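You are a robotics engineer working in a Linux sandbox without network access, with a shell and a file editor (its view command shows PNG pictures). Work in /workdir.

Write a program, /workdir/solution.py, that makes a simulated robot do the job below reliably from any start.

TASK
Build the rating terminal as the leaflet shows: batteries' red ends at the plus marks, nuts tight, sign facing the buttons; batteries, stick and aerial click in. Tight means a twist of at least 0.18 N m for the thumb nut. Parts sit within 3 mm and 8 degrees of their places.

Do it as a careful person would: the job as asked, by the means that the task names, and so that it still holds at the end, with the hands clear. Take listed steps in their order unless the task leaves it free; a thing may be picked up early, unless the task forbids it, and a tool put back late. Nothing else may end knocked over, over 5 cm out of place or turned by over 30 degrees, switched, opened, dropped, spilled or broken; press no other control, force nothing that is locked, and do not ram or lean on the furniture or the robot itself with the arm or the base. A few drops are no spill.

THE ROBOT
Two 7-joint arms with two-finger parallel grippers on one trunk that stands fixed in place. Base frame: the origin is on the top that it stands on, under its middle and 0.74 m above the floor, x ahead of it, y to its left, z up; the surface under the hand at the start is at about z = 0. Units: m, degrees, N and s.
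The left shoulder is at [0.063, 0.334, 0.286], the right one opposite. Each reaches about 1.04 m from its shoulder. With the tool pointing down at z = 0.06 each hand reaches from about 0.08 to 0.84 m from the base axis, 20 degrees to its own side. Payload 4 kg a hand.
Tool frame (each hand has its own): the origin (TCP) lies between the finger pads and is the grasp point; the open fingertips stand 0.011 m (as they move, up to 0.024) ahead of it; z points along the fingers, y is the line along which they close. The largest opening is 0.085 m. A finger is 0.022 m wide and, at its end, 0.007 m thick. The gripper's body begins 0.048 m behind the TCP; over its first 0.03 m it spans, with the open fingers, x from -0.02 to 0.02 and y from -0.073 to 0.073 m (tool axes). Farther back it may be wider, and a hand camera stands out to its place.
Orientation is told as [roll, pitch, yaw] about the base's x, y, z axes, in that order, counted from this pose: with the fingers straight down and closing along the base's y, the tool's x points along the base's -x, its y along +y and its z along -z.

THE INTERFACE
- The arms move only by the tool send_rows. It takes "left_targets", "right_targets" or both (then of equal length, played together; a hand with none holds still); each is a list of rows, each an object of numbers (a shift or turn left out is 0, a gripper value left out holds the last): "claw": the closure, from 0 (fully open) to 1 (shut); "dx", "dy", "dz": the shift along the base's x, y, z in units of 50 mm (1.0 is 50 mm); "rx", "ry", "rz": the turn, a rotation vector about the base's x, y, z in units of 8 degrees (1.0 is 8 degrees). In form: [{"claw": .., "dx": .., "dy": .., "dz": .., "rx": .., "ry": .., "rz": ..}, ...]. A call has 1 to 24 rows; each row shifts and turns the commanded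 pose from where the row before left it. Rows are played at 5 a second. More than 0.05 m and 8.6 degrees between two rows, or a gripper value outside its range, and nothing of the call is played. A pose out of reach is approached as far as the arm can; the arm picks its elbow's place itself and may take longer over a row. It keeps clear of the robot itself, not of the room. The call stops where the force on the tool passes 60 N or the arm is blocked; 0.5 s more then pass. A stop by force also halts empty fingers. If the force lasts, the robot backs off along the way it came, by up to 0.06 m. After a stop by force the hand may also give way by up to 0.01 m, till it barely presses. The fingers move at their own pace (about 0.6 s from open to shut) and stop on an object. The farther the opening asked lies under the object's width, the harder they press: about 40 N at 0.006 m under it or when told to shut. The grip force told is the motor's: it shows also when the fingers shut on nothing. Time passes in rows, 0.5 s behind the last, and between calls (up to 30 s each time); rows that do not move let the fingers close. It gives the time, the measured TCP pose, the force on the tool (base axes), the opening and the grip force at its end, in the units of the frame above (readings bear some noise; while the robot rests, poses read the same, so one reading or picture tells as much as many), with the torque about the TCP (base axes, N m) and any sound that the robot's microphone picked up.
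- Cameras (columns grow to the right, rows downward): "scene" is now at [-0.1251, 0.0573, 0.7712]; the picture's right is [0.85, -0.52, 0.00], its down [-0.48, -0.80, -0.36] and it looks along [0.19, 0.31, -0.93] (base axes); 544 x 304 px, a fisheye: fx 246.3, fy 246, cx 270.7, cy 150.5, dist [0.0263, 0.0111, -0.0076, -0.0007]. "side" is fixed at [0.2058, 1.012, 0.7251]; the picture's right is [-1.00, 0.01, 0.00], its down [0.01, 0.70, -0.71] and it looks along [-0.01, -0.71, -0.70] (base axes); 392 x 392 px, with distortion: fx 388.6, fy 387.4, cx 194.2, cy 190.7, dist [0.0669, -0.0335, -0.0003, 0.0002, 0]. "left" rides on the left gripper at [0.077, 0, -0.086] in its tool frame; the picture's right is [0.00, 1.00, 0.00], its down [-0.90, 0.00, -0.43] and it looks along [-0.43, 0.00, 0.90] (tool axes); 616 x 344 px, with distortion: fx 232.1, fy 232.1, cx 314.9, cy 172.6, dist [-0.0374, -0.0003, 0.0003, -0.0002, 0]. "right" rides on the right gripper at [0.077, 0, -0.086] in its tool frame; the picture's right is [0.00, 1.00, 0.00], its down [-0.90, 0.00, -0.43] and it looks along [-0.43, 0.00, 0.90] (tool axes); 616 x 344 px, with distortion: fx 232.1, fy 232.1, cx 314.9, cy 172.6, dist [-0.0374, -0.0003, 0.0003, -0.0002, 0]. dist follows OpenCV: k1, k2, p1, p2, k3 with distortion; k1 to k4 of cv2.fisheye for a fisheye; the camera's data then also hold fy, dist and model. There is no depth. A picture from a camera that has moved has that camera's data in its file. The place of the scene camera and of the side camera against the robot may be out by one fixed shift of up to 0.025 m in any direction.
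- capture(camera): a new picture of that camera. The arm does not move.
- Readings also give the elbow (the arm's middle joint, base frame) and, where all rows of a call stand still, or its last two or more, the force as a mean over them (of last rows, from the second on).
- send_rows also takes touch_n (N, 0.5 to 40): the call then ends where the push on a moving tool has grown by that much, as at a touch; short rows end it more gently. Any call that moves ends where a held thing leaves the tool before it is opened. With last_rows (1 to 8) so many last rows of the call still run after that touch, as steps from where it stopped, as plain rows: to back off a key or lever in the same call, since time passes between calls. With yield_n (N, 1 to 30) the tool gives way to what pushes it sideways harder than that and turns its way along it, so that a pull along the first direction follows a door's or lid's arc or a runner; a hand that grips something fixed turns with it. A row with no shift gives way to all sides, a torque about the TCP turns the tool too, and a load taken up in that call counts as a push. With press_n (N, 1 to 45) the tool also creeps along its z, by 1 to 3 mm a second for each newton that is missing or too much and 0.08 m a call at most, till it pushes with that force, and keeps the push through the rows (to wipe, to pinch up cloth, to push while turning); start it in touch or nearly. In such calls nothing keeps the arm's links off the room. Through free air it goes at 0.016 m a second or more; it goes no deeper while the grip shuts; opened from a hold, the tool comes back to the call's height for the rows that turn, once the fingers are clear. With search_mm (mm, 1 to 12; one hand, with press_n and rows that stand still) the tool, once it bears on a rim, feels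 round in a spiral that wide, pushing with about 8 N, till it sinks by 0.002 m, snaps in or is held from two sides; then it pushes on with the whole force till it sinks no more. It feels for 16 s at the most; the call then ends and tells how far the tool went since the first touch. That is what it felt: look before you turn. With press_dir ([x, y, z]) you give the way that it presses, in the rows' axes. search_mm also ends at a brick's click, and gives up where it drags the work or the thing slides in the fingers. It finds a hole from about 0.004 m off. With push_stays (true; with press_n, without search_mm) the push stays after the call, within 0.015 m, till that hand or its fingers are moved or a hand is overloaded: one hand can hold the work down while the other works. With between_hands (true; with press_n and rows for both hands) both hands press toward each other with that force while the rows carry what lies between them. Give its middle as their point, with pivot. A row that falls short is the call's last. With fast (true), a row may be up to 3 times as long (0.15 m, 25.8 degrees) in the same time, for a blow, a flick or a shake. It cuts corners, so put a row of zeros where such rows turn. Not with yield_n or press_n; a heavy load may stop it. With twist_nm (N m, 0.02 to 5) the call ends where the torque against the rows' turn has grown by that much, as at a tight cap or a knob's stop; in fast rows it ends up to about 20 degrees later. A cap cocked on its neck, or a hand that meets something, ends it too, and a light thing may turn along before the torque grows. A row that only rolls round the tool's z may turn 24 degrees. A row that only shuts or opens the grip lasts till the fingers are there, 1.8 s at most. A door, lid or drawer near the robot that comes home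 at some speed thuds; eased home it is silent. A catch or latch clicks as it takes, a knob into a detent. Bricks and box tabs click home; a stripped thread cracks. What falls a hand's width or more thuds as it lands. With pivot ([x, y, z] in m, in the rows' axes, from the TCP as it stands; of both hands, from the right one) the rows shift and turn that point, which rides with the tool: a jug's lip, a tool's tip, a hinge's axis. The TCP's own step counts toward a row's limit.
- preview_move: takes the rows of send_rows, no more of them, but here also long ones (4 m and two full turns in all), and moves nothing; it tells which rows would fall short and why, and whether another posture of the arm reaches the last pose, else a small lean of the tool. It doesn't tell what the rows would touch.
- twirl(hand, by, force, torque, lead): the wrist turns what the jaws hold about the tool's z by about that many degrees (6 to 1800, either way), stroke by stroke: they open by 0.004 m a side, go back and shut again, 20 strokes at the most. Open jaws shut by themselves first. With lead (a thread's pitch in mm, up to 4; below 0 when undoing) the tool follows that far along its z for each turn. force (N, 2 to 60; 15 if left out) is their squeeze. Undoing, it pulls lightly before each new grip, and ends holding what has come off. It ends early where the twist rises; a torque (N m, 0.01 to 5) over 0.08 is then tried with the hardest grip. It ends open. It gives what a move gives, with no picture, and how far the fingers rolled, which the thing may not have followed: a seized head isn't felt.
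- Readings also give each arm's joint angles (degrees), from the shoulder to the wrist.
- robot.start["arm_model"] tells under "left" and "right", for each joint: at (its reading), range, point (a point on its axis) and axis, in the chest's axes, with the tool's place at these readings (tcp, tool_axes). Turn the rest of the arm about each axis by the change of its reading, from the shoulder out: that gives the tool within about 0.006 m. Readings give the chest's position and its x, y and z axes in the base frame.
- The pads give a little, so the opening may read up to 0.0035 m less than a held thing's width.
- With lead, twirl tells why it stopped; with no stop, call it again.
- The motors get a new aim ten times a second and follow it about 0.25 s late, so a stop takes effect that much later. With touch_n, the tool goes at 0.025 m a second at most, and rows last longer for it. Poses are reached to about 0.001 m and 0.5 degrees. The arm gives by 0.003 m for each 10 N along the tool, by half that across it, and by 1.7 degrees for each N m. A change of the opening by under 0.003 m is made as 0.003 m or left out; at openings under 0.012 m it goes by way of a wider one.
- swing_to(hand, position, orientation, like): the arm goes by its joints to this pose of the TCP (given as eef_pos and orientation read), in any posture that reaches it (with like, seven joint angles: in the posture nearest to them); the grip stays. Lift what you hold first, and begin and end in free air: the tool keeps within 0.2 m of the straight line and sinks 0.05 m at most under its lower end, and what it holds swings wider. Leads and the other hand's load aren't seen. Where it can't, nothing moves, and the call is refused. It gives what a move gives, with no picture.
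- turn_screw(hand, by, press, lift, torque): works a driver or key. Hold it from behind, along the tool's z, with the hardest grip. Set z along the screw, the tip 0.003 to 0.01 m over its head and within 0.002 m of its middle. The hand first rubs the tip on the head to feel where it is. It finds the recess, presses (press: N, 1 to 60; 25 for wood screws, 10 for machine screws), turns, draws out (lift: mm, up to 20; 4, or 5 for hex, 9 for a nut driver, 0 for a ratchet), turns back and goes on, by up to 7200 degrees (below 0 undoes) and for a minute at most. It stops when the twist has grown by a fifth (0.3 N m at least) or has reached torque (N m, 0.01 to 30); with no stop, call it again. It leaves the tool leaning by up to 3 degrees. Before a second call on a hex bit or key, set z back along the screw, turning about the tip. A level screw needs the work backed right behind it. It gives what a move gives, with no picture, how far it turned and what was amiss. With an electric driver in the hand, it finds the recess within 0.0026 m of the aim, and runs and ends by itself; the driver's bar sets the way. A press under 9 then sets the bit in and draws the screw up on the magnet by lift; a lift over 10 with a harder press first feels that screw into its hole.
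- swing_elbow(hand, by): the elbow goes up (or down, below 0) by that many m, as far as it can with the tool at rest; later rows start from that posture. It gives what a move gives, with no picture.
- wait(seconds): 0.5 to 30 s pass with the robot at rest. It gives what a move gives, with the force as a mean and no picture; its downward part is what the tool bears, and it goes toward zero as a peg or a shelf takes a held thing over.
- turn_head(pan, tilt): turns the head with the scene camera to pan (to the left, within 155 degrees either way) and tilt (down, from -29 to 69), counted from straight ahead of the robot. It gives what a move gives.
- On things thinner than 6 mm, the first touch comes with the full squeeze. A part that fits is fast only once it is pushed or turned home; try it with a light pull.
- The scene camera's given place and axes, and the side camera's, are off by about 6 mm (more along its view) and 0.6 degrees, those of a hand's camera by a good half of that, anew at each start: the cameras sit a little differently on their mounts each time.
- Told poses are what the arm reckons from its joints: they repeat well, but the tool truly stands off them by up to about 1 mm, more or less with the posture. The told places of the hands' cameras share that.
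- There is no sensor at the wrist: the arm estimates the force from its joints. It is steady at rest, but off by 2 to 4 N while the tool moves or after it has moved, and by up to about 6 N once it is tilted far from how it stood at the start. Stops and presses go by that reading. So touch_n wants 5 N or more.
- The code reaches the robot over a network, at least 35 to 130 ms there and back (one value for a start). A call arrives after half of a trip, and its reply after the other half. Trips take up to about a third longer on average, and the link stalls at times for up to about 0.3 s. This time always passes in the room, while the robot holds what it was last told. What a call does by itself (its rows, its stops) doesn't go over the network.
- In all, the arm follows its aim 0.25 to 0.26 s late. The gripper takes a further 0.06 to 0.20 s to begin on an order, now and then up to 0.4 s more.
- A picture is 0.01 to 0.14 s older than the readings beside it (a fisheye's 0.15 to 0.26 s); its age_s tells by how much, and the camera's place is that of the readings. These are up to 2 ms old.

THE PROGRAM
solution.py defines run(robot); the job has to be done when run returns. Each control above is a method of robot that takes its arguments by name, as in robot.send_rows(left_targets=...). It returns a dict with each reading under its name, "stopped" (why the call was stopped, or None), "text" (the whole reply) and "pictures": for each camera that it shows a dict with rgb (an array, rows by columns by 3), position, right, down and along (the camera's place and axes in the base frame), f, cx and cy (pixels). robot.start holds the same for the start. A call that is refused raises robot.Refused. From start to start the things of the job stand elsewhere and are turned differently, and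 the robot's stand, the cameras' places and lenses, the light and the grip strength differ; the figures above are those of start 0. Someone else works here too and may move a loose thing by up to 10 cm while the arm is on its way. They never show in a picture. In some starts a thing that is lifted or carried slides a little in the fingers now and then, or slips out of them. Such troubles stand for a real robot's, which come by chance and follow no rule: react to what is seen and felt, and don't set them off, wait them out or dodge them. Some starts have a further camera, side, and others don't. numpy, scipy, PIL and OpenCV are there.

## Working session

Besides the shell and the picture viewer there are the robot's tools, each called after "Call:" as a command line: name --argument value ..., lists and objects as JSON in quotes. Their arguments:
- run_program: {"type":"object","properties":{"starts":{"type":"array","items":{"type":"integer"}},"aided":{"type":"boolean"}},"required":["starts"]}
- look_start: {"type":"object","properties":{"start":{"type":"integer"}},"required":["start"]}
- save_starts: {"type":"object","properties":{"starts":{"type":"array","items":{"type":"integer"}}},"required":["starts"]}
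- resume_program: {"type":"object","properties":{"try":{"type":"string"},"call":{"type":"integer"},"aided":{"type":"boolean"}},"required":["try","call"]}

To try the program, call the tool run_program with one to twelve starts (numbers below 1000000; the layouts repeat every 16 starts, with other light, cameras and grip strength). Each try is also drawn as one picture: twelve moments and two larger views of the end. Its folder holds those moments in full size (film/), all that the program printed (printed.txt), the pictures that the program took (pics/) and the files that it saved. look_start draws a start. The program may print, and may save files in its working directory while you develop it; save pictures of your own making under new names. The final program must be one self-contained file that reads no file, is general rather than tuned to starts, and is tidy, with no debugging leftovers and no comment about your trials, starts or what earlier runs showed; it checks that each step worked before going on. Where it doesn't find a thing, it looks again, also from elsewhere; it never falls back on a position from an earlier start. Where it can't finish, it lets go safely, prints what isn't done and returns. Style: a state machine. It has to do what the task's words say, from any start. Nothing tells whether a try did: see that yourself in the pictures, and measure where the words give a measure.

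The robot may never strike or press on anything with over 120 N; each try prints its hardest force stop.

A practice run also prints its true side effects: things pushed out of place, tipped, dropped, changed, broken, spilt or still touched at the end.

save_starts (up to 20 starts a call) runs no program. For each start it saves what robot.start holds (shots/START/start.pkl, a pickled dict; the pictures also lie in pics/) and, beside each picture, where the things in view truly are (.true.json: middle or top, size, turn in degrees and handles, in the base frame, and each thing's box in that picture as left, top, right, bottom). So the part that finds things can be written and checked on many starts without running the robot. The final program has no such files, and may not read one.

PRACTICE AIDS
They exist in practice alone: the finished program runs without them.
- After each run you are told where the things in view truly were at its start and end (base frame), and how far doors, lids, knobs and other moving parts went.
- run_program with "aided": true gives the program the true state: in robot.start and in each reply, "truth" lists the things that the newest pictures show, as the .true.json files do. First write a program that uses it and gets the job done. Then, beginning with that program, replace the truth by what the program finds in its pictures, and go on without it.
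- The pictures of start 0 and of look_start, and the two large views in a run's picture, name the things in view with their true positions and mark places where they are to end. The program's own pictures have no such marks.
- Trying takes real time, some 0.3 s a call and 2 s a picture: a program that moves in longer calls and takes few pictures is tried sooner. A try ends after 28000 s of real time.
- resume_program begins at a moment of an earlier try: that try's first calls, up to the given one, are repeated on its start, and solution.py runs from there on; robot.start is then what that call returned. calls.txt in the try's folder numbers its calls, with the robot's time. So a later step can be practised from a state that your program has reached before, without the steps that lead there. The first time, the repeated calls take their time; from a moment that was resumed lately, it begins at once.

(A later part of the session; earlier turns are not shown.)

```bash
cd /workdir; cat src/00_head.py src/10_geometry.py src/15_models.py
```

```text
"""Builds the rating terminal with two arms and their hand cameras."""

import collections
import contextlib
import copy
import dataclasses
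import functools
import itertools

import cv2
import numpy as np
from scipy.ndimage import gaussian_filter1d
from scipy.spatial.transform import Rotation


# --------------------------------------------------------------------------- geometry

MM = 0.001
EX, EY, EZ = np.eye(3)
TOOL_DOWN = np.diag([-1.0, 1.0, -1.0])


def unit(v):
    return np.asarray(v, float) / (np.linalg.norm(v, axis=-1, keepdims=True) + 1e-12)


def length(v):
    return float(np.linalg.norm(v))


def lengths(v):
    return np.sqrt((v * v).sum(-1))


def wrap(degrees):
    return (degrees + 180.0) % 360.0 - 180.0


def frame(rotation=None, origin=(0, 0, 0)):
    T = np.eye(4)
    if rotation is not None:
        T[:3, :3] = rotation
    T[:3, 3] = origin
    return T


def shift(x, y, z):
    return frame(None, (x, y, z))


def turn(axis, degrees):
    return frame(cv2.Rodrigues(unit(axis) * np.radians(degrees))[0])


def level(x, y, z, yaw):
    return shift(x, y, z) @ turn(EZ, yaw)


def axes(x, z, origin=(0, 0, 0)):
    """The frame with this z axis whose x axis is nearest to x."""
    z = unit(z)
    y = unit(np.cross(z, x))
    return frame(np.column_stack([np.cross(y, z), y, z]), origin)


def moved(T, step):
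    """T shifted by step along the base's axes."""
    return frame(T[:3, :3], T[:3, 3] + step)


def inverse(T):
    return frame(T[:3, :3].T, -T[:3, :3].T @ T[:3, 3])


def carry(T, points):
    return np.asarray(points, float) @ T[:3, :3].T + T[:3, 3]


def from_twist(v):
    return frame(cv2.Rodrigues(np.array(v[3:6], float))[0], v[:3])


def to_twist(T):
    return np.r_[T[:3, 3], Rotation.from_matrix(T[:3, :3]).as_rotvec()]


def yaw_of(T):
    return float(np.degrees(np.arctan2(T[1, 0], T[0, 0])))


def angle(a, b):
    return float(np.degrees(np.arccos(np.clip(np.dot(unit(a), unit(b)), -1, 1))))


def apart(A, B):
    """Distance (m) and angle (degrees) between two frames."""
    v = to_twist(inverse(A) @ B)
    return length(v[:3]), float(np.degrees(length(v[3:])))


# --------------------------------------------------------------------------- shapes

class Solid:
    """A box, or with two radii a cone or cylinder along z, given in mm.

    bores (x, y, radius) run through it along z. edges says which of its edges pictures are
    matched with: "all", "upper" (not the lower face's), "top" (the upper face's only), "flanks" or None.
    """

    def __init__(self, lo, hi, colour, edges, bores=(), radii=None):
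        self.lo, self.hi = np.array(lo, float) * MM, np.array(hi, float) * MM
        self.colour, self.edges = colour, edges
        self.bores = np.array(bores, float).reshape(-1, 3) * MM
        self.middle, self.half = (self.lo + self.hi) / 2, (self.hi - self.lo) / 2
        self.radii = None if radii is None else np.array(radii, float) * MM
        self.flare = 0 if radii is None else (self.radii[1] - self.radii[0]) / (2 * self.half[2])

    def radius(self, z):
        return self.radii[0] + self.flare * (z - self.lo[2])

    def outline(self, spacing):
        """Points on its edges, and the edges' directions there."""
        heights = {"all": [self.hi[2], self.lo[2]], "flanks": []}.get(self.edges, [self.hi[2]])
        parts = [ring((x, y, z), r - 3e-5, spacing) for x, y, r in self.bores for z in (self.lo[2], self.hi[2])]
        if self.radii is not None:
            return parts + [ring((*self.middle[:2], z), self.radius(z) + 3e-5, spacing) for z in heights]
        (x0, y0, z0), (x1, y1, z1) = self.lo, self.hi
        corners = [(x0, y0), (x1, y0), (x1, y1), (x0, y1)]
        for a, b in zip(corners, corners[1:] + corners[:1]):
            parts += [segment((*a, z), (*b, z), spacing) for z in heights]
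            if self.edges != "top":
                parts.append(segment((*a, z0), (*a, z1), spacing))
        return parts

    def flanks(self, eye, spacing):
        """A round solid's two silhouette lines as seen from eye."""
        to_eye = eye[:2] - self.middle[:2]
        cosine = self.radius(eye[2]) / length(to_eye)
        if abs(cosine) > 0.9:
            return []
        lines = []
        for a in np.arctan2(to_eye[1], to_eye[0]) + np.array([-1, 1]) * np.arccos(cosine):
            foot, head = self.middle[:2] + np.outer(self.radii + 3e-5, (np.cos(a), np.sin(a)))
            lines.append(segment((*foot, self.lo[2]), (*head, self.hi[2]), spacing))
        return lines

    def trace(self, eye, rays):
        """Distance along each ray to the surface (inf for a miss), and the normal there."""
        near, far = (self.lo - eye) / rays, (self.hi - eye) / rays
        near, far = np.minimum(near, far), np.maximum(near, far)
        if self.radii is not None:
            enter, leave = pierce(eye, rays, self.middle, self.radius(eye[2]), self.flare)
            near[:, :2], far[:, :2] = enter[:, None], leave[:, None]
        face, t, end = near.argmax(1), near.max(1), far.min(1)
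        t = np.where((t <= end) & (t > 0), t, np.inf)
        normal = -np.eye(3)[face] * np.sign(rays)
        spot = eye + rays * np.where(np.isfinite(t), t, 0)[:, None]
        if self.radii is not None:
            outward = unit(unit((spot - self.middle) * (1, 1, 0)) - self.flare * EZ)
            normal = np.where((face < 2)[:, None], outward, normal)
        for bore in self.bores:
            inside = np.flatnonzero(np.isfinite(t) & (lengths(spot[:, :2] - bore[:2]) < bore[2]))
            leave = pierce(eye, rays[inside], bore, bore[2], 0)[1]
            t[inside] = np.where(leave < end[inside], leave, np.inf)
            normal[inside] = unit((bore - eye - rays[inside] * np.minimum(leave, 9)[:, None]) * (1, 1, 0))
        return t, normal

    def corners(self):
        """Points whose convex hull is the solid."""
        if self.radii is None:
            return np.array(list(itertools.product(*zip(self.lo, self.hi))))
        return np.concatenate([ring((*self.middle[:2], z), r, r * 0.4)[0]
                               for z, r in zip((self.lo[2], self.hi[2]), self.radii)])

    def skin(self, spacing):
        """Points all over its surface."""
        x, y, z = (np.linspace(a, b, 1 + int(np.ceil((b - a) / spacing - 0.05))) for a, b in zip(self.lo, self.hi))
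        grid = np.stack(np.meshgrid(x, y, z), -1).reshape(-1, 3)
        points = grid[(np.abs(grid - self.middle) > self.half - 1e-6).any(1)]
        if self.radii is None:
            return points
        faces = points[lengths(points[:, :2] - self.middle[:2]) < self.radius(points[:, 2]) - 1e-4]
        return np.concatenate([faces] + [ring((*self.middle[:2], h), self.radius(h), spacing)[0] for h in z])

    def facets(self, area):
        """For each face: evenly spread points, one for about each `area`, and their normals times their areas."""
        def spread(size):
            k = np.arange(max(5, round(size / area)))[:, None]
            return (k + 0.5) / len(k), (0.618 * k + 0.3) % 1, np.full(k.shape, size / len(k))

        for side, (a, b, c) in itertools.product((-1, 1), ((EX, EY, EZ), (EY, EZ, EX), (EZ, EX, EY))):
            if self.radii is None:
                u, v, size = spread(4 * (a @ self.half) * (b @ self.half))
                yield self.middle + ((2 * u - 1) * a + (2 * v - 1) * b + side * c) * self.half, side * c * size
            elif c is EZ:
                radius = self.radii[(side + 1) // 2]
                u, v, size = spread(np.pi * radius ** 2)
                yield self.middle + side * c * self.half + radius * np.sqrt(u) * compass(360 * v), side * c * size
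            elif c is EX:
                u, v, size = spread(2 * np.pi * self.radii.mean() * self.half[2])
                outward, z = side * compass(180 * v), (2 * u - 1) * self.half[2]
                yield self.middle + z * EZ + self.radius(self.middle[2] + z) * outward, (outward - self.flare * EZ) * size


def compass(degrees):
    return np.cos(np.radians(degrees)) * EX + np.sin(np.radians(degrees)) * EY


BEARINGS = np.array([np.sqrt(1 - z * z) * compass(137.5 * k) + z * EZ for k, z in enumerate(np.linspace(-1, 1, 150))])


def ring(centre, radius, spacing):
    a = np.linspace(0, 2 * np.pi, max(8, int(2 * np.pi * radius / spacing + 0.37)), endpoint=False)
    return centre + radius * np.c_[np.cos(a), np.sin(a), 0 * a], np.c_[-np.sin(a), np.cos(a), 0 * a]


def segment(a, b, spacing):
    a, b = np.array(a, float), np.array(b, float)
    n = int(length(b - a) / spacing + 0.37)
    return a + np.outer((np.arange(n) + 0.5) / max(n, 1), b - a), np.tile(unit(b - a), (n, 1))


def pierce(eye, rays, centre, radius, flare):
    """Where rays enter and leave an endless upright cone that has this radius at the eye's height."""
    o, growth = eye[:2] - centre[:2], flare * rays[:, 2]
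    a = (rays[:, :2] ** 2).sum(1) - growth ** 2 + 1e-18
    b = rays[:, :2] @ o - growth * radius
    disc = b * b - a * (o @ o - radius * radius)
    root = np.sqrt(np.maximum(disc, 0))
    enter = np.where((a < 0) & (growth < 0), -np.inf, (-b - root) / a)
    leave = np.where((a < 0) & (growth > 0), np.inf, (-b + root) / a)
    return np.where(disc > 0, enter, np.inf), np.where(disc > 0, leave, -np.inf)


def box(x, y, size_x, size_y, z0, z1, colour, edges="upper", bores=()):
    return Solid((x - size_x / 2, y - size_y / 2, z0), (x + size_x / 2, y + size_y / 2, z1), colour, edges, bores)


def cone(x, y, r0, r1, z0, z1, colour, edges="upper", bore=0):
    r = max(r0, r1)
    return Solid((x - r, y - r, z0), (x + r, y + r, z1), colour, edges, [(x, y, bore)] if bore else (), (r0, r1))


def rod(x, y, radius, z0, z1, colour, edges="upper", bore=0):
    return cone(x, y, radius, radius, z0, z1, colour, edges, bore)


def patch(x, y, size_x, size_y, z, colour):
    return box(x, y, size_x, size_y, z, z + 0.05, colour, "top")


class Shape:
    """A rigid body made of solids."""

    def __init__(self, solids):
        self.solids = solids
        self.lo, self.hi = np.min([s.lo for s in solids], 0), np.max([s.hi for s in solids], 0)
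        self.middle, self.reach = (self.lo + self.hi) / 2, length(self.hi - self.lo) / 2
        self.middles, self.halves = np.array([s.middle for s in solids]), np.array([s.half for s in solids])
        self.round = np.array([s.radii is not None for s in solids])
        self.corners = np.concatenate([s.corners() for s in solids])
        self.outlines = {}

    def outline(self, eye, spacing):
        if spacing not in self.outlines:
            self.outlines[spacing] = [p for s in self.solids if s.edges for p in s.outline(spacing)]
        parts = self.outlines[spacing] + [p for s in self.solids if s.radii is not None and s.edges not in ("top", None)
                                          for p in s.flanks(eye, spacing)]
        return np.concatenate([p[0] for p in parts]), np.concatenate([p[1] for p in parts])

    def tinted(self):
        """For each of its paints, the brightest last: points on the painted surface, their normals times their areas,
        and which of them show from each of the BEARINGS."""
        area, found = (length(self.hi - self.lo) / 9) ** 2, []
        for name, paint in reversed(PAINTS.items()):
            facets = [facet for s in self.solids if s.colour == paint for facet in s.facets(area)]
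            if facets:
                points, areas = (np.concatenate(column) for column in zip(*facets))
                shows = np.array([self.shows(points + 0.3 * MM * unit(areas), 0.2 * bearing) for bearing in BEARINGS])
                bare = shows.any(0)
                found.append((name, points[bare], areas[bare], shows[:, bare]))
        return found

    def shows(self, points, eye):
        return np.all([s.trace(eye, unit(points - eye) + 1e-12)[0] > lengths(points - eye) for s in self.solids], 0)

    def gap(self, points):
        """Signed distance of each point from the nearest solid."""
        offset = np.abs(points[:, None] - self.middles)
        q = offset - self.halves
        q[:, self.round, 0] = lengths(offset[:, self.round, :2]) - self.halves[self.round, 0]
        q[:, self.round, 1] = -1.0
        return (lengths(np.maximum(q, 0)) + np.minimum(q.max(2), 0)).min(1)

    def balls(self, spacing):
        """Its surface as balls (x, y, z, radius) of no size."""
        points = np.concatenate([s.skin(spacing) for s in self.solids if s.half[2] > 0.1 * MM])
        return np.c_[points, np.zeros(len(points))]


def clearance(poses, balls, bodies, enough):
    """How far balls (x, y, z, radius), taken to each of the poses, stay off the table and the bodies."""
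    points = np.concatenate([carry(T, balls[:, :3]) for T in poses])
    radii = np.tile(balls[:, 3], len(poses))
    least = min(enough, (points[:, 2] - radii).min())
    lo, hi = (points - radii[:, None]).min(0), (points + radii[:, None]).max(0)
    for shape, T in bodies:
        centre = carry(T, shape.middle)
        if length(centre - np.clip(centre, lo, hi)) > shape.reach + least:
            continue
        local = carry(inverse(T), points)
        near = np.flatnonzero(lengths(local - np.clip(local, shape.lo, shape.hi)) - radii < max(least, 1e-9))
        if len(near):
            least = min(least, (shape.gap(local[near]) - radii[near]).min())
    return float(least)


def unseen(bodies):
    return [index for index, (shape, _) in enumerate(bodies) if shape.solids[0].colour == UNSEEN]


def aimed_at(eye, rays, centre, radius):
    """Indices of the unit rays that pass through a ball."""
    to_centre = centre - eye
    far = to_centre @ to_centre - radius * radius
    return np.arange(len(rays)) if far <= 0 else np.flatnonzero(rays @ to_centre > np.sqrt(far))


def cast(bodies, eye, rays):
    """Distance, shaded colour and body index (-1: the table) that unit rays from eye meet."""
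    depth = np.where(rays[:, 2] < -1e-6, eye[2] / np.maximum(-rays[:, 2], 1e-6), 9.0)
    colour, owner = np.tile(np.array(WOOD, float), (len(rays), 1)), np.full(len(rays), -1)
    for index, (shape, T) in enumerate(bodies):
        near = aimed_at(eye, rays, carry(T, shape.middle), shape.reach)
        if not len(near):
            continue
        local_eye, local = (eye - T[:3, 3]) @ T[:3, :3], rays[near] @ T[:3, :3] + 1e-12
        for solid in shape.solids:
            some = aimed_at(local_eye, local, solid.middle, length(solid.half))
            if not len(some):
                continue
            t, normal = solid.trace(local_eye, local[some])
            first = t < depth[near[some]]
            hit = near[some[first]]
            depth[hit], owner[hit] = t[first], index
            colour[hit] = np.outer(0.62 + 0.38 * (normal[first] @ T[2, :3]), solid.colour)
    return depth, colour, owner


# --------------------------------------------------------------------------- the things (sizes in mm)

WOOD, WHITE, STEEL, BLACK = (200, 170, 120), (225, 228, 228), (205, 205, 205), (36, 37, 40)
HOLE, SLATE, GREY, BRASS = (6, 6, 8), (105, 113, 124), (132, 139, 149), (185, 145, 35)
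UNSEEN = (20, 20, 20)  # marks solids that only hide things: their edges are never matched
PAINTS = {"red": (200, 38, 30), "orange": (230, 120, 20), "yellow": (230, 200, 35), "teal": (22, 150, 160),
          "green": (35, 155, 55), "purple": (105, 38, 165), "blue": (25, 78, 180), "black": BLACK}
BUTTON_COLOURS = ("red", "orange", "yellow", "teal", "green")
SIDES = (-1, 1)
BAYS, BAY_Y, MARK_X, MARK_Y = (-67, 0, 67), 36, 20, 16
FLOOR, RAILS, RIM, PLATE_SEAT = 7.2, 11.6, 28.6, 30
STUD_X, STUD_Y, BUTTON_Y, BUTTON_PITCH, BLOCK_Y, SOCKET_X = 113, 36, -34, 42, 46, 67
PLATE_TOP, BOARD_TOP, TRAY_TOP = 3.8, 3, 12


def case_shape():
    wall, shaded = (130, 140, 155), (70, 78, 92)
    solids = [box(0, 0, 264, 134, 0, FLOOR, SLATE, None)]
    solids += [box(0, BUTTON_Y + side * 15, 236, 6, FLOOR, RAILS, (128, 138, 150), "top") for side in SIDES]
    for side in SIDES:
        solids += [box(0, side * 68.1, 270, 3.8, 0, RIM, wall, "all"), box(side * 133.1, 0, 3.8, 132.4, 0, RIM, wall, "all"),
                   rod(side * STUD_X, STUD_Y, 7, FLOOR, RIM - 0.1, shaded), rod(side * STUD_X, STUD_Y, 7, RIM - 0.1, RIM, wall, "top"),
                   rod(side * STUD_X, STUD_Y, 2.8, RIM, 44, STEEL), rod(side * 110, BUTTON_Y, 2.3, FLOOR, 21, shaded, None)]
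    for x in BAYS:
        solids.append(box(x, BAY_Y, 36, 8, FLOOR, 10.5, BLACK))
        for side in SIDES:
            solids += [patch(x + side * MARK_X, MARK_Y, 9.2, 2.6, FLOOR, (235, 170, 160)),
                       box(x + side * 27.3, BAY_Y, 2.3, 10, FLOOR, 20.5, shaded, None),
                       patch(x + side * 27.3, BAY_Y, 2.3, 10, 20.5, STEEL)]
            solids += [box(x + side * 18, BAY_Y + across * 9, 5.7, 2.7, FLOOR, 18, BLACK) for across in SIDES]
    return Shape(solids)


def board_shape():
    solids = [box(0, 0, 236, 42, 0, BOARD_TOP, (35, 130, 60), "all", [(side * 110, 0, 2.95) for side in SIDES])]
    solids += [rod(k * BUTTON_PITCH, 0, 8.9, BOARD_TOP, 12, (55, 55, 60), "all", 4.1) for k in range(-2, 3)]
    for side in SIDES:
        solids += [box((k - 1.5) * BUTTON_PITCH, side * 11.1, 9, 6, BOARD_TOP, 4, (50, 52, 55), "top") for k in range(4)]
        solids.append(patch(0, side * 17, 200, 3, BOARD_TOP, (175, 165, 70)))
    return Shape(solids)


def plate_shape():
    holes = [(k * BUTTON_PITCH, BUTTON_Y, 14.7) for k in range(-2, 3)] + [(side * STUD_X, STUD_Y, 3.3) for side in SIDES]
    solids = [box(0, 0, 270, 140, 0, PLATE_TOP, WHITE, "all", holes),
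              box(0, BLOCK_Y, 82, 18, PLATE_TOP, 19.8, WHITE), patch(0, BLOCK_Y, 70.6, 4.6, 19.8, BLACK),
              box(-SOCKET_X, BLOCK_Y, 21.6, 13.6, PLATE_TOP, 16.2, (50, 50, 50), "all"), patch(-SOCKET_X, BLOCK_Y, 12.7, 5.3, 16.2, HOLE),
              rod(SOCKET_X, BLOCK_Y, 6.1, PLATE_TOP, 7.8, BRASS, "all"), rod(SOCKET_X, BLOCK_Y, 2.55, 7.8, 14.8, BRASS)]
    solids += [patch((k - 2) * BUTTON_PITCH, -10, 29.7, 7.6, PLATE_TOP, PAINTS[name]) for k, name in enumerate(BUTTON_COLOURS)]
    return Shape(solids)


def tray_shape():
    solids = [box(0, 0, 250, 210, 0, TRAY_TOP, GREY, "all"), box(0, 87, 84, 20, TRAY_TOP, 28, GREY)]
    solids += [rod(50 * k, -80, 4.3, TRAY_TOP, TRAY_TOP + 0.05, HOLE, "top") for k in range(-2, 3)]
    solids += [box(38 * k + 19, y, 5, 3, TRAY_TOP, 16, GREY, None) for k in range(-3, 3) for y in (-34, -15)]
    return Shape(solids)


def button_shape(paint):
    return Shape([rod(0, 0, 3.7, 0, 7, paint, None), rod(0, 0, 17.15, 7, 10, paint, "all"),
                  rod(0, 0, 14, 10, 24, paint, "flanks"), cone(0, 0, 14, 12.1, 24, 30, paint)])


CASE, BOARD, PLATE, TRAY = case_shape(), board_shape(), plate_shape(), tray_shape()
BATTERY = Shape([rod(0, 0, 7, -24.5, 9, BLACK, "all"), rod(0, 0, 7, 9, 24.5, PAINTS["red"], "all")])
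NUT = Shape([rod(0, 0, 12.8, -7, 7, BLACK, "all", 3.2)])
STICK = Shape([box(0, 0, 12, 4.5, 0, 9, (165, 165, 170)), box(0, 0, 17.4, 8.6, 9, 41.7, PAINTS["purple"], "all")])
AERIAL = Shape([rod(0, 0, 6.3, 0, 28, BLACK, "all"), cone(0, 0, 6.3, 3.9, 28, 79, BLACK)])
SIGN = Shape([box(0, 0, 70, 4, 0, 75, PAINTS["blue"], "all")])
LEAFLET = Shape([box(0, 75 + 6.5 * k, 434, 194 - 13 * k, 22.5 * k, 22.5 * k + 22.5, UNSEEN, None) for k in range(12)])
WALL = Shape([box(0, -100, 3000, 200, 0, 1500, UNSEEN, None)])
RAILS_AROUND = Shape([rod(0, 0, 160, 0, 14, UNSEEN, None)])
TRUNK = Shape([rod(0, 0, 51, 0, 50, UNSEEN, None), rod(0, 0, 44, 50, 88, UNSEEN, None), box(-21, 0, 158, 56, 86, 109, UNSEEN, None),
               box(-25, 0, 85, 34, 109, 400, UNSEEN, None), box(-90, 0, 140, 150, 400, 850, UNSEEN, None)]
              + [rod(60, side * 330, 48, 0, 340, UNSEEN, None) for side in SIDES])

NOMINAL_MOUNT = frame(Rotation.from_euler("ZXZ", (-90, 25.5, 180), degrees=True).as_matrix(), (0.077, 0, -0.0857))
FULL_OPENING = 0.085


def fingertip(width):
    """How far the fingertips stand ahead of the TCP at this opening."""
    return np.sqrt(0.0575 ** 2 - (width / 2 - 0.0057) ** 2) - 0.033


def finger_shape(width, matched=False):
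    """The fingers as their own camera sees them: to match with a picture, or to hide what is behind."""
    y, tip = width / 2 / MM, fingertip(width) / MM
    solids = []
    for side in SIDES:
        if matched:
            solids += [box(0, side * (y + 4.15), 22, 5.1, tip - 37.5, tip - 3.5, (250, 250, 250), "all"),
                       box(0, side * (y + 0.8), 21.8, 1.6, tip - 37.5, tip - 3.5, BLACK, "all"),
                       box(0, side * (y + 0.8), 15, 1.6, tip - 3.5, tip - 0.4, BLACK, None),
                       box(0, side * (y + 10), 15, 6.5, tip - 39.5, tip - 7.5, BLACK, "all")]
        else:
            solids += [box(0, side * (y + 3.6), 22.6, 7.2, tip - 38, tip - 2.5, UNSEEN, None),
                       box(0, side * (y + 7), 16, 14, tip - 40, tip + 0.3, UNSEEN, None)]
        solids += [box(0, side * (y + 18), 28, 32, tip - 62, tip - 42, UNSEEN, None),
                   box(0, side * (37 + y / 2), 40, 64 + y / 4, -95, tip - 56, UNSEEN, None)]
    return Shape(solids + [box(0, 0, 72, 80, -150, -68, UNSEEN, None)])


@functools.lru_cache(maxsize=None)
def hand_balls(width):
    """The gripper, its camera and the wrist as balls (x, y, z, radius) in the tool's frame."""
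    y, tip = width / 2 / MM, fingertip(width) / MM
    half = [(x, y + dy, tip, 0) for x in (-11, -5.5, 0, 5.5, 11) for dy in (0, 3.7, 7.4)]
    half += [(x, y + 3.7, tip - z, 3.7) for x in (-7.5, -2.5, 2.5, 7.5) for z in range(4, 39, 5)]
    half += [(x, y + 7.3 + max(0, z - 14) * 0.3, tip - z, 6) for x in (-3, 3) for z in range(13, 45, 6)]
    half += [(x, y + dy, tip - 50, 9) for x in (-7, 7) for dy in (9, 23)]
    half += [(x, (y + 23) * (1 - t) + (55 + y / 5) * t, (tip - 50) * (1 - t) - 85 * t, 10) for x in (-9, 9) for t in (0.33, 0.67, 1)]
    half += [(x, y / 2 + 12, tip / 2 - 52, 12) for x in (-8, 8)] + [(62, 25, -160, 24), (0, 10, -102, 38)]
    rest = [(80, 0, -97, 22), (55, 0, -118, 16), (-48, 0, -110, 22), (0, 0, -140, 42)] + [(0, 0, -z, 48) for z in (185, 230, 275, 320)]
    half = np.array(half, float)
    return np.concatenate([half, half * (1, -1, 1, 1), np.array(rest, float)]) * MM
```

```bash
cd /workdir; cat src/30_arm.py src/35_parts.py
```

```text
# --------------------------------------------------------------------------- the arms

UPPER_ARM, FOREARM, WRIST = 0.4208, 0.3143, 0.3095


class Setback(Exception):
    """A move or a step did not turn out as planned."""


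class NoWay(Setback):
    """An arm cannot get to where it should go."""


class Stuck(Setback):
    """A part stands in its seat but does not go home."""


def pointing(position, yaw, pitch=0):
    """A tool pose that points down, turned by yaw and pitched about its closing axis."""
    return level(*position, yaw) @ frame(TOOL_DOWN) @ turn(EY, pitch)


def heading(T):
    """A tool's orientation as its yaw (degrees) and the rotation vector that tips it from upright."""
    attitude = Rotation.from_matrix(T[:3, :3] @ TOOL_DOWN)
    yaw = np.degrees(2 * np.arctan2(*attitude.as_quat()[2:]))
    return yaw, (Rotation.from_euler("z", -yaw, degrees=True) * attitude).as_rotvec()


def between(A, B, step=0.04, degrees=8.0):
    """Poses on the straight way from A (left out) to B."""
    far, turned = apart(A, B)
    count = max(1, int(np.ceil(max(far / step, turned / degrees) - 1e-6)))
    spin = to_twist(inverse(A) @ B)[3:]
    return [moved(A @ from_twist(np.r_[0, 0, 0, spin * t]), (B[:3, 3] - A[:3, 3]) * t) for t in np.arange(1, count + 1) / count]


def row(A, B):
    step = (B[:3, 3] - A[:3, 3]) / 0.05
    spin = Rotation.from_matrix(B[:3, :3] @ A[:3, :3].T).as_rotvec(degrees=True) / 8
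    return dict(zip(("dx", "dy", "dz", "rx", "ry", "rz"), np.r_[step, spin].tolist()))


def arch(start, goal, height, bulge, spin, timing):
    """A way that rises to height, crosses over with a bulge away from the robot and sinks to the goal.

    It turns by spin degrees; timing is the share of the crossing at which it does so, or None for all along.
    """
    (yaw, tipped), (_, tipped_at_goal) = heading(start), heading(goal)
    a, b = (np.r_[T[:2, 3], max(T[2, 3], height)] for T in (start, goal))
    keys = np.array([(0, 0), (1, 1)] if timing is None else [(0, 0), (timing, 0), (timing, 1), (1, 1)], float)
    sway = np.degrees(length(tipped_at_goal - tipped))
    poses = [start]
    for first, last in zip(keys, keys[1:]):
        crossed, turned = last - first
        count = int(np.ceil(max(crossed * (length(b - a) + 2 * bulge) / 0.036, np.hypot(turned * spin, crossed * sway) / 7.6)))
        for t, u in np.linspace(first, last, count + 1):
            attitude = turn(EZ, yaw + u * spin) @ from_twist(np.r_[0, 0, 0, tipped + t * (tipped_at_goal - tipped)])
            poses.append(moved(attitude @ frame(TOOL_DOWN), a + t * (b - a) + np.sin(np.pi * t) * bulge * EX))
    way = [start]
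    for pose in poses[1:] + [goal]:
        if np.abs(pose - way[-1]).max() > 1e-5:
            way += between(way[-1], pose, 0.045, 8.3)
    return way


class Linkage:
    """An arm's chain of joints. It foresees the postures that a way leads to: the arm follows with the least motion."""

    def __init__(self, model, chest):
        self.points = np.vstack([model["point"], model["tcp"]]) + chest
        self.axes, self.at, self.attitude = unit(model["axis"]), np.array(model["at"]), np.array(model["tool_axes"]).T
        self.ends = np.abs(model["range"]).max(1)

    def chain(self, postures):
        """For rows of joint angles: the places of the joints and the TCP, the tool's attitude, and the Jacobian."""
        own = Rotation.from_rotvec(((postures - self.at).T[..., None] * self.axes[:, None]).reshape(-1, 3), degrees=True)
        turns = np.array(list(itertools.accumulate(own.as_matrix().reshape(7, -1, 3, 3), np.matmul)))
        links = np.einsum("knij,kj->nki", turns, np.diff(self.points, axis=0))
        points = self.points[0] + np.pad(links.cumsum(1), ((0, 0), (1, 0), (0, 0)))
        hinges = np.einsum("knij,kj->nki", turns, self.axes)
        jacobian = np.concatenate([np.cross(hinges, points[:, -1:] - points[:, :-1]), hinges], 2).swapaxes(1, 2)
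        return points, turns[-1] @ self.attitude, jacobian

    def toward(self, postures, pose):
        points, attitudes, J = self.chain(postures)
        miss = np.c_[pose[:3, 3] - points[:, -1], Rotation.from_matrix(pose[:3, :3] @ attitudes.swapaxes(1, 2)).as_rotvec()]
        motion = J.swapaxes(1, 2) @ np.linalg.solve(J @ J.swapaxes(1, 2) + 1e-5 * np.eye(6), miss[..., None])
        return postures + np.degrees(motion[..., 0])

    def swivels(self, posture, pose, count):
        """Postures that keep the tool at its pose, in order: count small steps to either side of the given one."""
        found = collections.deque([np.array(posture)])
        for side, add in ((-1, found.appendleft), (1, found.append)):
            posture = found[-1]
            free = side * np.linalg.svd(self.chain(posture[None])[2][0])[2][-1]
            for _ in range(count):
                onward = np.linalg.svd(self.chain(posture[None])[2][0])[2][-1]
                free = onward * np.sign(onward @ free)
                posture = self.toward(posture[None] + 6 * free, pose)[0]
                add(posture)
        return np.array(found)

    def unease(self, postures, bodies):
        """For each posture: how near it is to the joints' ends or its elbow to a body (1 is too near), and how askew it is."""
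        _, shoulder, _, elbow, _, wrist = self.chain(postures)[0].swapaxes(0, 1)[:6]
        gaps = np.min([shape.gap(carry(inverse(T), elbow)) for shape, T in bodies], 0)
        spare = np.delete(self.ends - np.abs(postures), 3, 1).min(1)
        aside = ((elbow - shoulder) * unit(np.cross(wrist - shoulder, EZ))).sum(1)
        return np.maximum(np.maximum((0.14 - gaps) / 0.075, (30 - spare) / 28), 0), np.abs(aside) / 0.15


class Arm:
    """One arm with its gripper and hand camera. Poses are corrected by what that camera has shown."""

    def __init__(self, robot, readings, side):
        self.robot, self.readings, self.side = robot, readings, side
        self.sign = 1 if side == "left" else -1
        self.shoulder = np.array([0.06, 0.33 * self.sign, 0.2858])
        self.linkage = Linkage(readings["arm_model"][side], readings["chest position"])
        self.mount, self.offset, self.bias = NOMINAL_MOUNT, np.zeros(3), np.zeros(3)
        self.aim = self.pose
        self.clicked = False

    def read(self, name):
        return self.readings[f"{self.side}_{name}"]

    @property
    def pose(self):
        attitude = Rotation.from_euler("xyz", self.read("orientation"), degrees=True).as_matrix()
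        return frame(attitude @ TOOL_DOWN, self.read("eef_pos") + self.bias)

    @property
    def width(self):
        return float(np.clip(self.read("grip_width"), 0, FULL_OPENING + 0.0003))

    @property
    def force(self):
        return np.array(self.read("wrist_force"))

    @property
    def bodies(self):
        """Rough stand-ins for the hand and the elbow, as seen by the other arm."""
        hand = Shape([rod(0, 0, 100, -420, 25, UNSEEN, None)])
        return [(hand, self.pose), (Shape([rod(0, 0, 70, -70, 70, UNSEEN, None)]), frame(None, self.read("elbow")))]

    def postures(self, poses):
        """For each pose: how far the wrist is from the shoulder, how it is bent and how the hand is rolled."""
        poses = np.asarray(poses)
        fingers = poses[:, :3, 2]
        wrist = poses[:, :3, 3] - WRIST * fingers - self.shoulder
        span = lengths(wrist)
        sag = np.arccos(np.clip((span ** 2 + FOREARM ** 2 - UPPER_ARM ** 2) / (2 * span * FOREARM), -1, 1))
        slope = (np.arcsin(wrist[:, 2] / span) - sag)[:, None]
        forearm = np.cos(slope) * unit(wrist * (1, 1, 0)) + np.sin(slope) * EZ
        hinge = np.cross(forearm, fingers)
        bend = np.arctan2(lengths(hinge), (forearm * fingers).sum(1))
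        roll = np.arctan2((hinge * poses[:, :3, 0]).sum(1), -(hinge * poses[:, :3, 1]).sum(1))
        return span, np.degrees(bend), np.degrees(roll)

    def strain(self, poses):
        """For each pose: 0 if it is reached with ease, more near the arm's limits, infinite beyond them."""
        span, bend, roll = self.postures(poses)
        nearness = np.stack([(0.275 - span) / 0.03, (span - 0.69) / 0.032, (bend - 100) / 12, (20 - bend) / 17,
                             (np.abs(roll) - 135) / 38])
        return np.where(nearness.max(0) > 1, np.inf, (np.maximum(nearness, 0) ** 2).sum(0))

    def take(self, reply):
        self.readings.update({name: value for name, value in reply.items() if name != "pictures"})
        self.clicked |= any(line.startswith("heard") and ("snap" in line or "click" in line) for line in reply["text"].splitlines())
        return reply["stopped"]

    def rows(self, poses):
        return [row(A, B) for A, B in zip([self.aim] + poses, poses)]

    def play(self, poses, **options):
        """Runs through the poses; gives the reason if the robot stopped short of the last."""
        for first in range(0, len(poses), 24):
            part = poses[first:first + 24]
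            stopped = self.take(self.robot.send_rows(**{f"{self.side}_targets": self.rows(part)}, **options))
            self.aim = self.pose if stopped or "press_n" in options else part[-1]
            if stopped:
                return stopped
        return None

    def follow(self, way):
        """Goes a way through free air, and makes up for a shortfall at its end."""
        for _ in range(3):
            stopped = self.play(way)
            far, turned = apart(self.pose, way[-1])
            if not stopped and far < 2.5 * MM and turned < 1.5:
                return
            self.aim = self.pose
            if stopped or far > 0.04 or length(self.force) > 12:
                break
            way = between(self.aim, way[-1])
        raise Setback(stopped) if stopped else NoWay(f"the {self.side} arm fell short")

    def line(self, goal, step=0.03):
        self.follow(between(self.aim, goal, step))

    def feel(self, goal, step, newtons):
        """Goes slowly toward the goal; tells whether the hand met something."""
        return bool(self.play(between(self.aim, goal, step), touch_n=newtons))

    def press(self, newtons, rows=5, **options):
        self.play([self.aim] * rows, press_n=newtons, press_dir=[0, 0, -1], **options)

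    def press_to_click(self):
        """Presses ever harder until something clicks, and eases off."""
        for newtons in (25, 36, 45):
            if not self.clicked:
                self.press(newtons)
        for _ in range(4):
            if not self.clicked and self.force[2] < 51:
                self.play([moved(self.aim, -MM * EZ)])
        self.aim = self.pose
        self.ease()

    def ease(self):
        """Takes the push off what the hand bears on."""
        for _ in range(6):
            if self.force[2] < 6:
                break
            self.play([moved(self.aim, (self.force[2] - 2) / 3 * MM * EZ)])
            self.aim = self.pose

    def grip(self, width):
        claw = float(np.clip(1 - width / FULL_OPENING, 0, 1))
        self.take(self.robot.send_rows(**{f"{self.side}_targets": [{"claw": claw}]}))

    def twirl(self, degrees, pitch, torque):
        """Screws what is between the fingers; gives how far they rolled, and the reason if they stopped short."""
        reply = self.robot.twirl(hand=self.side, by=float(degrees), force=25, torque=torque, lead=float(np.copysign(pitch, degrees)))
        stopped = self.take(reply)
        self.aim = self.pose
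        return reply["fingers rolled"], stopped

    def wrench(self, degrees):
        """Turns what is between the fingers a little; gives the twist that it bore, by what letting go takes off."""
        opening, twists = self.width, []
        if self.read("joint angles")[-1] > 130:
            self.line(self.aim @ turn(EZ, -40))
        self.grip(0)
        self.play([self.aim @ turn(EZ, degrees)])
        for width in (0, opening):
            twists.append(self.read("torque")[2])
            self.grip(width)
        return np.mean(twists) - self.read("torque")[2]

    def swing(self, goal, posture):
        orientation = Rotation.from_matrix(goal[:3, :3] @ TOOL_DOWN).as_euler("xyz", degrees=True)
        self.take(self.robot.swing_to(hand=self.side, position=(goal[:3, 3] - self.bias).tolist(),
                                      orientation=orientation.tolist(), like=np.array(posture, float).tolist()))
        self.aim = self.pose

    def untangle(self, goal):
        """Rises and goes to the goal by the joints, which brings them back from their ends."""
        self.play(between(self.aim, moved(self.aim, max(0, 0.28 - self.aim[2, 3]) * EZ), 0.03))
        self.swing(goal, (0, 10, 0, 100, 0, 70, 0))

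    def look(self):
        view = View(self.robot.capture(camera=self.side)["pictures"][self.side], self.mount, self.width, self.offset)
        self.bias = self.bias + view.tool[:3, 3] - self.pose[:3, 3]
        self.aim = moved(self.aim, 0.6 * (view.tool[:3, 3] - self.aim[:3, 3]))
        return view

    def can_follow(self, way):
        """Asks the robot whether it can go this way without meeting itself."""
        stride = int(np.ceil(len(way) / 24))
        rows = self.rows(way[::-1][::stride][::-1])
        return "every row is in reach" in self.robot.preview_move(**{f"{self.side}_targets": rows})["text"]

    def ways(self, start, goal, balls, bodies):
        """Ways from start to goal that the arm reaches and that keep clear of the bodies, lowest first."""
        room = min(0.015, clearance([start, goal], balls, bodies, 0.02) - 0.002)
        spin = wrap(heading(goal)[0] - heading(start)[0])
        for height, bulge, timing in itertools.product((0, 0.11, 0.15, 0.2, 0.27, 0.36), (0, 0.07, 0.15), (None, 0.5, 0, 1)):
            if 0 < height < min(start[2, 3], goal[2, 3]):
                continue
            for degrees in (spin, spin - np.copysign(360, spin)):
                way = arch(start, goal, height, bulge, degrees, timing)
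                out_of_reach = np.isinf(self.strain(way))
                strays = out_of_reach[np.argmin(out_of_reach):].any()
                if strays or np.abs(np.diff(self.postures(way)[2])).max(initial=0) > 60:
                    continue
                if clearance(way, balls, bodies, room) >= room:
                    yield way[1:] or way

    def set_elbow(self, way, bodies, now=24):
        """Swivels the elbow to where it will fare best along the way; tells whether it will do there."""
        pose, furniture = self.aim, [bodies[index] for index in unseen(bodies)]
        starts = self.linkage.swivels(self.read("joint angles"), pose, now)
        courses = np.array(list(itertools.accumulate(way, self.linkage.toward, initial=starts)))
        near, askew = (values.reshape(courses.shape[:2]) for values in self.linkage.unease(courses.reshape(-1, 7), furniture))
        on_the_swivel = np.r_[np.maximum.accumulate(near[0, now::-1])[:0:-1], np.maximum.accumulate(near[0, now:])]
        effort = np.abs(np.arange(len(starts)) - now)
        costs = 3 * near.max(0) ** 2 + (3 * near ** 2 + askew ** 2).mean(0) + askew[-1] ** 2 + 0.3 * (effort > 0) + 0.02 * effort
        costs[np.maximum(on_the_swivel, near.max(0)) > max(1, near[0, now] + 0.02)] = np.inf
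        best = costs.argmin()
        if np.isinf(costs[best]):
            return False
        for index in np.linspace(now, best, 1 + (effort[best] + 3) // 4)[1:]:
            self.swing(pose, starts[round(index)])
        return True

    def travel(self, goal, bodies, load=np.zeros((0, 4)), onward=()):
        """Goes to the goal through free air, provided that it could go on from there through `onward`."""
        balls = np.concatenate([hand_balls(round(self.width, 3)), load])
        for way in itertools.islice(self.ways(self.aim, goal, balls, bodies), 0, 13, 4):
            if self.set_elbow(way + list(onward), bodies) and self.can_follow(way + list(onward)):
                self.follow(way)
                return
        raise NoWay(f"the {self.side} arm has no way there")


# --------------------------------------------------------------------------- the parts and how to hold them

HOVER = 0.055
ROUND = [turn(EZ, degrees) for degrees in range(0, 360, 15)]
PITCHES = (0, -15, 15, -30, 30, -45, 45)

Hold = collections.namedtuple("Hold", "tool width cost")
Grasp = collections.namedtuple("Grasp", "tool spin opening cost")
Move = collections.namedtuple("Move", "arm hold pick place goal cost")


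@dataclasses.dataclass
class Kind:
    """What is known of a sort of part."""

    finder: object
    holds: list
    spins: list  # the turns that leave it as it was
    rests: list  # the attitudes in which it may be put down on the way
    depth: float  # how far it goes down from the rim of its seat
    clicks: bool = False
    screws: bool = False


def holds(point, width, depths, azimuths=(0,), side=0, pitches=PITCHES, cost=0.0):
    """Tool poses in a part's frame that grip it at point, coming from above or turned by `side` about the closing axis.

    The fingers' foremost corner passes the point by one of the depths; all sizes are in mm.
    """
    found = []
    for azimuth, pitch, (rank, depth) in itertools.product(azimuths, pitches, enumerate(depths)):
        lean = np.sign(pitch)
        corner = pointing(np.multiply(point, MM), azimuth, side) @ shift(-lean * max(3, 11 - 0.3 * abs(pitch)) * MM, 0, depth * MM)
        tool = corner @ turn(EY, pitch) @ shift(lean * 11 * MM, 0, -fingertip(width * MM))
        found.append(Hold(tool, width * MM, cost + 0.8 * rank + (pitch / 45) ** 2))
    return found


def endwise(width, depth, cost):
    """The hold that closes on the two ends of a round part."""
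    return [hold._replace(tool=turn(EX, 90) @ hold.tool) for hold in holds((0, 0, 0), width, [depth], (0, 180), pitches=[0], cost=cost)]


def all_ways(attitude):
    return [spin @ attitude for spin in ROUND[::2]]


def button_kind(paint):
    finder = Small(button_shape(paint), [(EX, 0, 1, 7), (EX, 0, 0.95), (EX, 14, 0.85), (EX, 27, 0.9), (EX, 97, 0.85), (EX, 180, 0.85)])
    grips = holds((0, 0, 19), 28, (7, 3)) + holds((0, 0, 8.5), 34.4, (6,), side=180, cost=1)
    return Kind(finder, grips, ROUND, ROUND[:1] + all_ways(turn(EX, 97)), 7 * MM)


LYING = [(EX, 90, 0.88), (EX, -90, 0.88)]
LAID = all_ways(turn(EX, 90)) + all_ways(turn(EX, -90))
TRAY_FINDER = Flat(TRAY, "grey", [0], slack((6, 6, 0.3), (0.1, 0.1, 3)))
CASE_FINDER = Flat(CASE, "grey", [0], slack((6, 6, 0.3), (0.1, 0.1, 3)))
BOARD_KIND = Kind(Flat(BOARD, "green", [0.014, 0], slack((6, 6, 2), (2, 1, 3))),
                  [hold for azimuth in range(0, 180, 30) for hold in holds((0, 0, 8), 17.8, [3.5], [azimuth], cost=abs(azimuth - 90) / 45)],
                  ROUND[::12], ROUND[:12:2], 9.6 * MM)
PLATE_KIND = Kind(Flat(PLATE, "white", [0.014, 0], slack((6, 6, 2), (3, 3, 3))),
                  holds((0, BLOCK_Y, 13), 18, [6.5], (0, 180)), ROUND[:1], ROUND[::2], 18 * MM)
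BATTERY_KIND = Kind(Small(BATTERY, [(EX, 90, 1), (EX, 73, 0.9), (EX, 107, 0.9), (EX, 0, 0.88), (EX, 180, 0.88)]),
                    holds((0, 0, 0), 14, (5.5, 3.5), side=90) + holds((0, 0, 0), 14, (5.5, 3.5), side=-90) + endwise(49, 5.5, 4),
                    ROUND, LAID[:12], 7 * MM, clicks=True)
NUT_KIND = Kind(Small(NUT, [(EX, 0, 1), (EX, 20, 0.88), (EX, 90, 0.9)]), holds((0, 0, 0), 25.6, (5, 2)),
                ROUND + [spin @ turn(EX, 180) for spin in ROUND], ROUND[:1], 10 * MM, screws=True)
STICK_KIND = Kind(Small(STICK, [(EX, 0, 1, 8)] + LYING + [(EY, 90, 0.85), (EY, -90, 0.85)]),
                  holds((0, 0, 32), 8.6, (12, 7), (0, 180)) + holds((0, 0, 32), 17.4, (12, 3), (90, 270), cost=0.5),
                  ROUND[:1], LAID, 7.2 * MM, clicks=True)
AERIAL_KIND = Kind(Small(AERIAL, [(EX, 0, 1), (EX, 90, 0.9)]), holds((0, 0, 21), 12.6, (9, 4.5)),
                   ROUND, ROUND[:1] + LAID[:12], 7 * MM, clicks=True)
SIGN_KIND = Kind(Printed(SIGN, [(EX, 0, 1, 15)] + LYING), holds((0, 0, 63), 4, [12], (0, 180)), ROUND[:1], LAID, 14 * MM)


class Thing:
    """Something on the table. A part also has its seat in the case's frame, and a guide to find the seat by."""

    def __init__(self, name, finder, kind=None, guide=None, seat=None, home=None):
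        self.name, self.finder, self.shape = name, finder, finder.shape
        self.kind, self.guide, self.seat, self.home = kind, guide, seat, home
        self.pose = self.last_seen = None
        self.fitted, self.inspected, self.tries = False, False, 0

    @property
    def centre(self):
        return carry(self.pose, self.shape.middle)


def part(name, kind, guide, x, y, z, attitude=np.eye(4), home=None):
    return Thing(name, kind.finder, kind, guide, shift(x * MM, y * MM, z * MM) @ attitude, home)


def parts_list(case):
    """The parts in the leaflet's order."""
    board = part("switch board", BOARD_KIND, case, 0, BUTTON_Y, RAILS)
    plate = part("face plate", PLATE_KIND, case, 0, 0, PLATE_SEAT)
    top = PLATE_SEAT + PLATE_TOP
    return ([part("battery", BATTERY_KIND, case, x, BAY_Y, 19, turn(EY, 90)) for x in BAYS] + [board]
            + [part(f"{colour} button", button_kind(PAINTS[colour]), board, (k - 2) * BUTTON_PITCH, BUTTON_Y, RAILS + 5)
               for k, colour in enumerate(BUTTON_COLOURS)] + [plate]
            + [part("thumb nut", NUT_KIND, plate, side * STUD_X, STUD_Y, top + 7) for side in SIDES]
            + [part("memory stick", STICK_KIND, plate, -SOCKET_X, BLOCK_Y, top + 5.2, home=shift(-0.09, 0.075, 0.004)),
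               part("aerial", AERIAL_KIND, plate, SOCKET_X, BLOCK_Y, top + 4, home=shift(0.09, 0.075, 0.012)),
               part("sign", SIGN_KIND, plate, 0, BLOCK_Y, top + 2, home=shift(0, 0.087, 0.012))])


def backed(tool, height):
    """The tool's pose drawn up by height, along the faces of its pads."""
    return moved(tool, height * unit(EZ - tool[2, 1] * tool[:3, 1]))


class Grasps:
    """The best grasp of a part at one pose, for each arm and hold. At its seat the hand should stand more upright."""

    def __init__(self, kind, pose, arms, bodies, whim, at_seat=False):
        self.kind, self.pose, self.bodies = kind, pose, bodies
        self.tools = pose @ np.array(kind.spins)[None] @ np.array([hold.tool for hold in kind.holds])[:, None]
        tools = self.tools.reshape(-1, 4, 4)
        lifted = tools + (shift(0, 0, HOVER) - np.eye(4))
        tilt, lean = np.degrees(np.arccos(np.clip(-tools[:, 2, 2], -1, 1))), np.degrees(np.arcsin(np.abs(tools[:, 2, 1]).clip(0, 1)))
        steepest = 7 if at_seat and kind.screws else 56
        awkward = np.where((tilt < steepest) & (lean < 16), (2.5 if at_seat else 1) * (tilt / 30) ** 2 + (lean / 8) ** 2, np.inf)
        self.least, self.settled = {}, {}
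        for arm in arms:
            turned = (arm.postures(tools)[2] / 180) ** 2
            costs = awkward + 2 * arm.strain(tools) + arm.strain(lifted) + 0.5 * turned + whim * np.random.random(len(tools))
            self.least[arm] = costs.reshape(self.tools.shape[:2])

    def crowding(self, tool, width, opening):
        """What it costs that the hand comes near other things on its way down."""
        wide, shut = hand_balls(round(opening, 4)), hand_balls(round(width + 0.6 * MM, 4))
        if clearance([backed(tool, h) for h in (0, 0.01, 0.025)], wide, [(self.kind.finder.shape, self.pose)], MM) < 0:
            return np.inf
        nearest = min(clearance([tool], balls, self.bodies, MM) for balls in (wide, shut))
        if nearest < -3 * MM:
            return np.inf
        room = clearance([backed(tool, h) for h in (0.004, 0.014, 0.03, HOVER)], wide, self.bodies, 5 * MM)
        return np.inf if room < -3 * MM else (4 + 3 * (0.5 - nearest / MM)) * (nearest < 0.5 * MM) + ((5 - room / MM) / 2.5) ** 2

    def best(self, arm, index):
        if (arm, index) not in self.settled:
            width, costs = self.kind.holds[index].width, self.least[arm][index]
            best = Grasp(None, None, None, np.inf)
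            for k, (margin, extra) in itertools.product(np.argsort(costs), ((12 * MM, 0), (6 * MM, 0.7))):
                if costs[k] + extra < best.cost:
                    cost = costs[k] + extra + self.crowding(self.tools[index, k], width, width + margin)
                    if cost < best.cost:
                        best = Grasp(self.tools[index, k], self.kind.spins[k], width + margin, cost)
            self.settled[arm, index] = best
        return self.settled[arm, index]


def best_move(source, target, limit=np.inf):
    """The cheapest way to take a part in one grip from the source (None: it is in the hand) to the target, or None."""
    ends = [target] + [source] * (source is not None)
    options = [(hold.cost + sum(end.least[arm][index].min() for end in ends), arm, index, hold)
               for arm in target.least for index, hold in enumerate(target.kind.holds)]
    move = None
    for bound, arm, index, hold in sorted(options, key=lambda option: option[0]):
        if bound >= limit:
            break
        grasps = [end.best(arm, index) for end in ends]
        cost = hold.cost + sum(grasp.cost for grasp in grasps)
        if cost < limit:
            move, limit = Move(arm, hold, grasps[-1], grasps[0], target.pose, cost), cost
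    return move


def resting_places(kind, bodies, table, near):
    """For each of a part's rests: poses on the bare table with room around them, some near a point and some between the arms."""
    plan = GRID[::3, ::3]
    eye = np.array([0.3, 0.1, 30.0])
    bare = (cast(bodies, eye, unit(plan.reshape(-1, 3) - eye))[2] < 0).reshape(plan.shape[:2]) & table[::3, ::3]
    room = cv2.distanceTransform(np.pad(bare & (plan[..., 0] > 0.05), 1).astype(np.uint8), cv2.DIST_L2, 5)[1:-1, 1:-1] * 3 * CELL
    shape = kind.finder.shape
    for attitude in kind.rests:
        outline = carry(attitude, shape.corners - shape.middle)
        footprint = np.zeros((31, 31), np.uint8)
        cv2.fillConvexPoly(footprint, cv2.convexHull(np.round(outline[:, 1::-1] / (3 * CELL) + 15).astype(np.int32)), 1)
        margin = cv2.erode(room, footprint)
        for wish in (near, (0.33, 0.0), (0.3, 0.3)):
            merit = np.where(margin > 0.02, 3 * np.minimum(margin, 0.07) - lengths(plan[..., :2] - wish[:2]), -np.inf)
            if merit.max() > -np.inf:
                spot = plan[np.unravel_index(merit.argmax(), merit.shape)]
                yield moved(attitude, spot - carry(attitude, shape.middle) - outline[:, 2].min() * EZ)
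```

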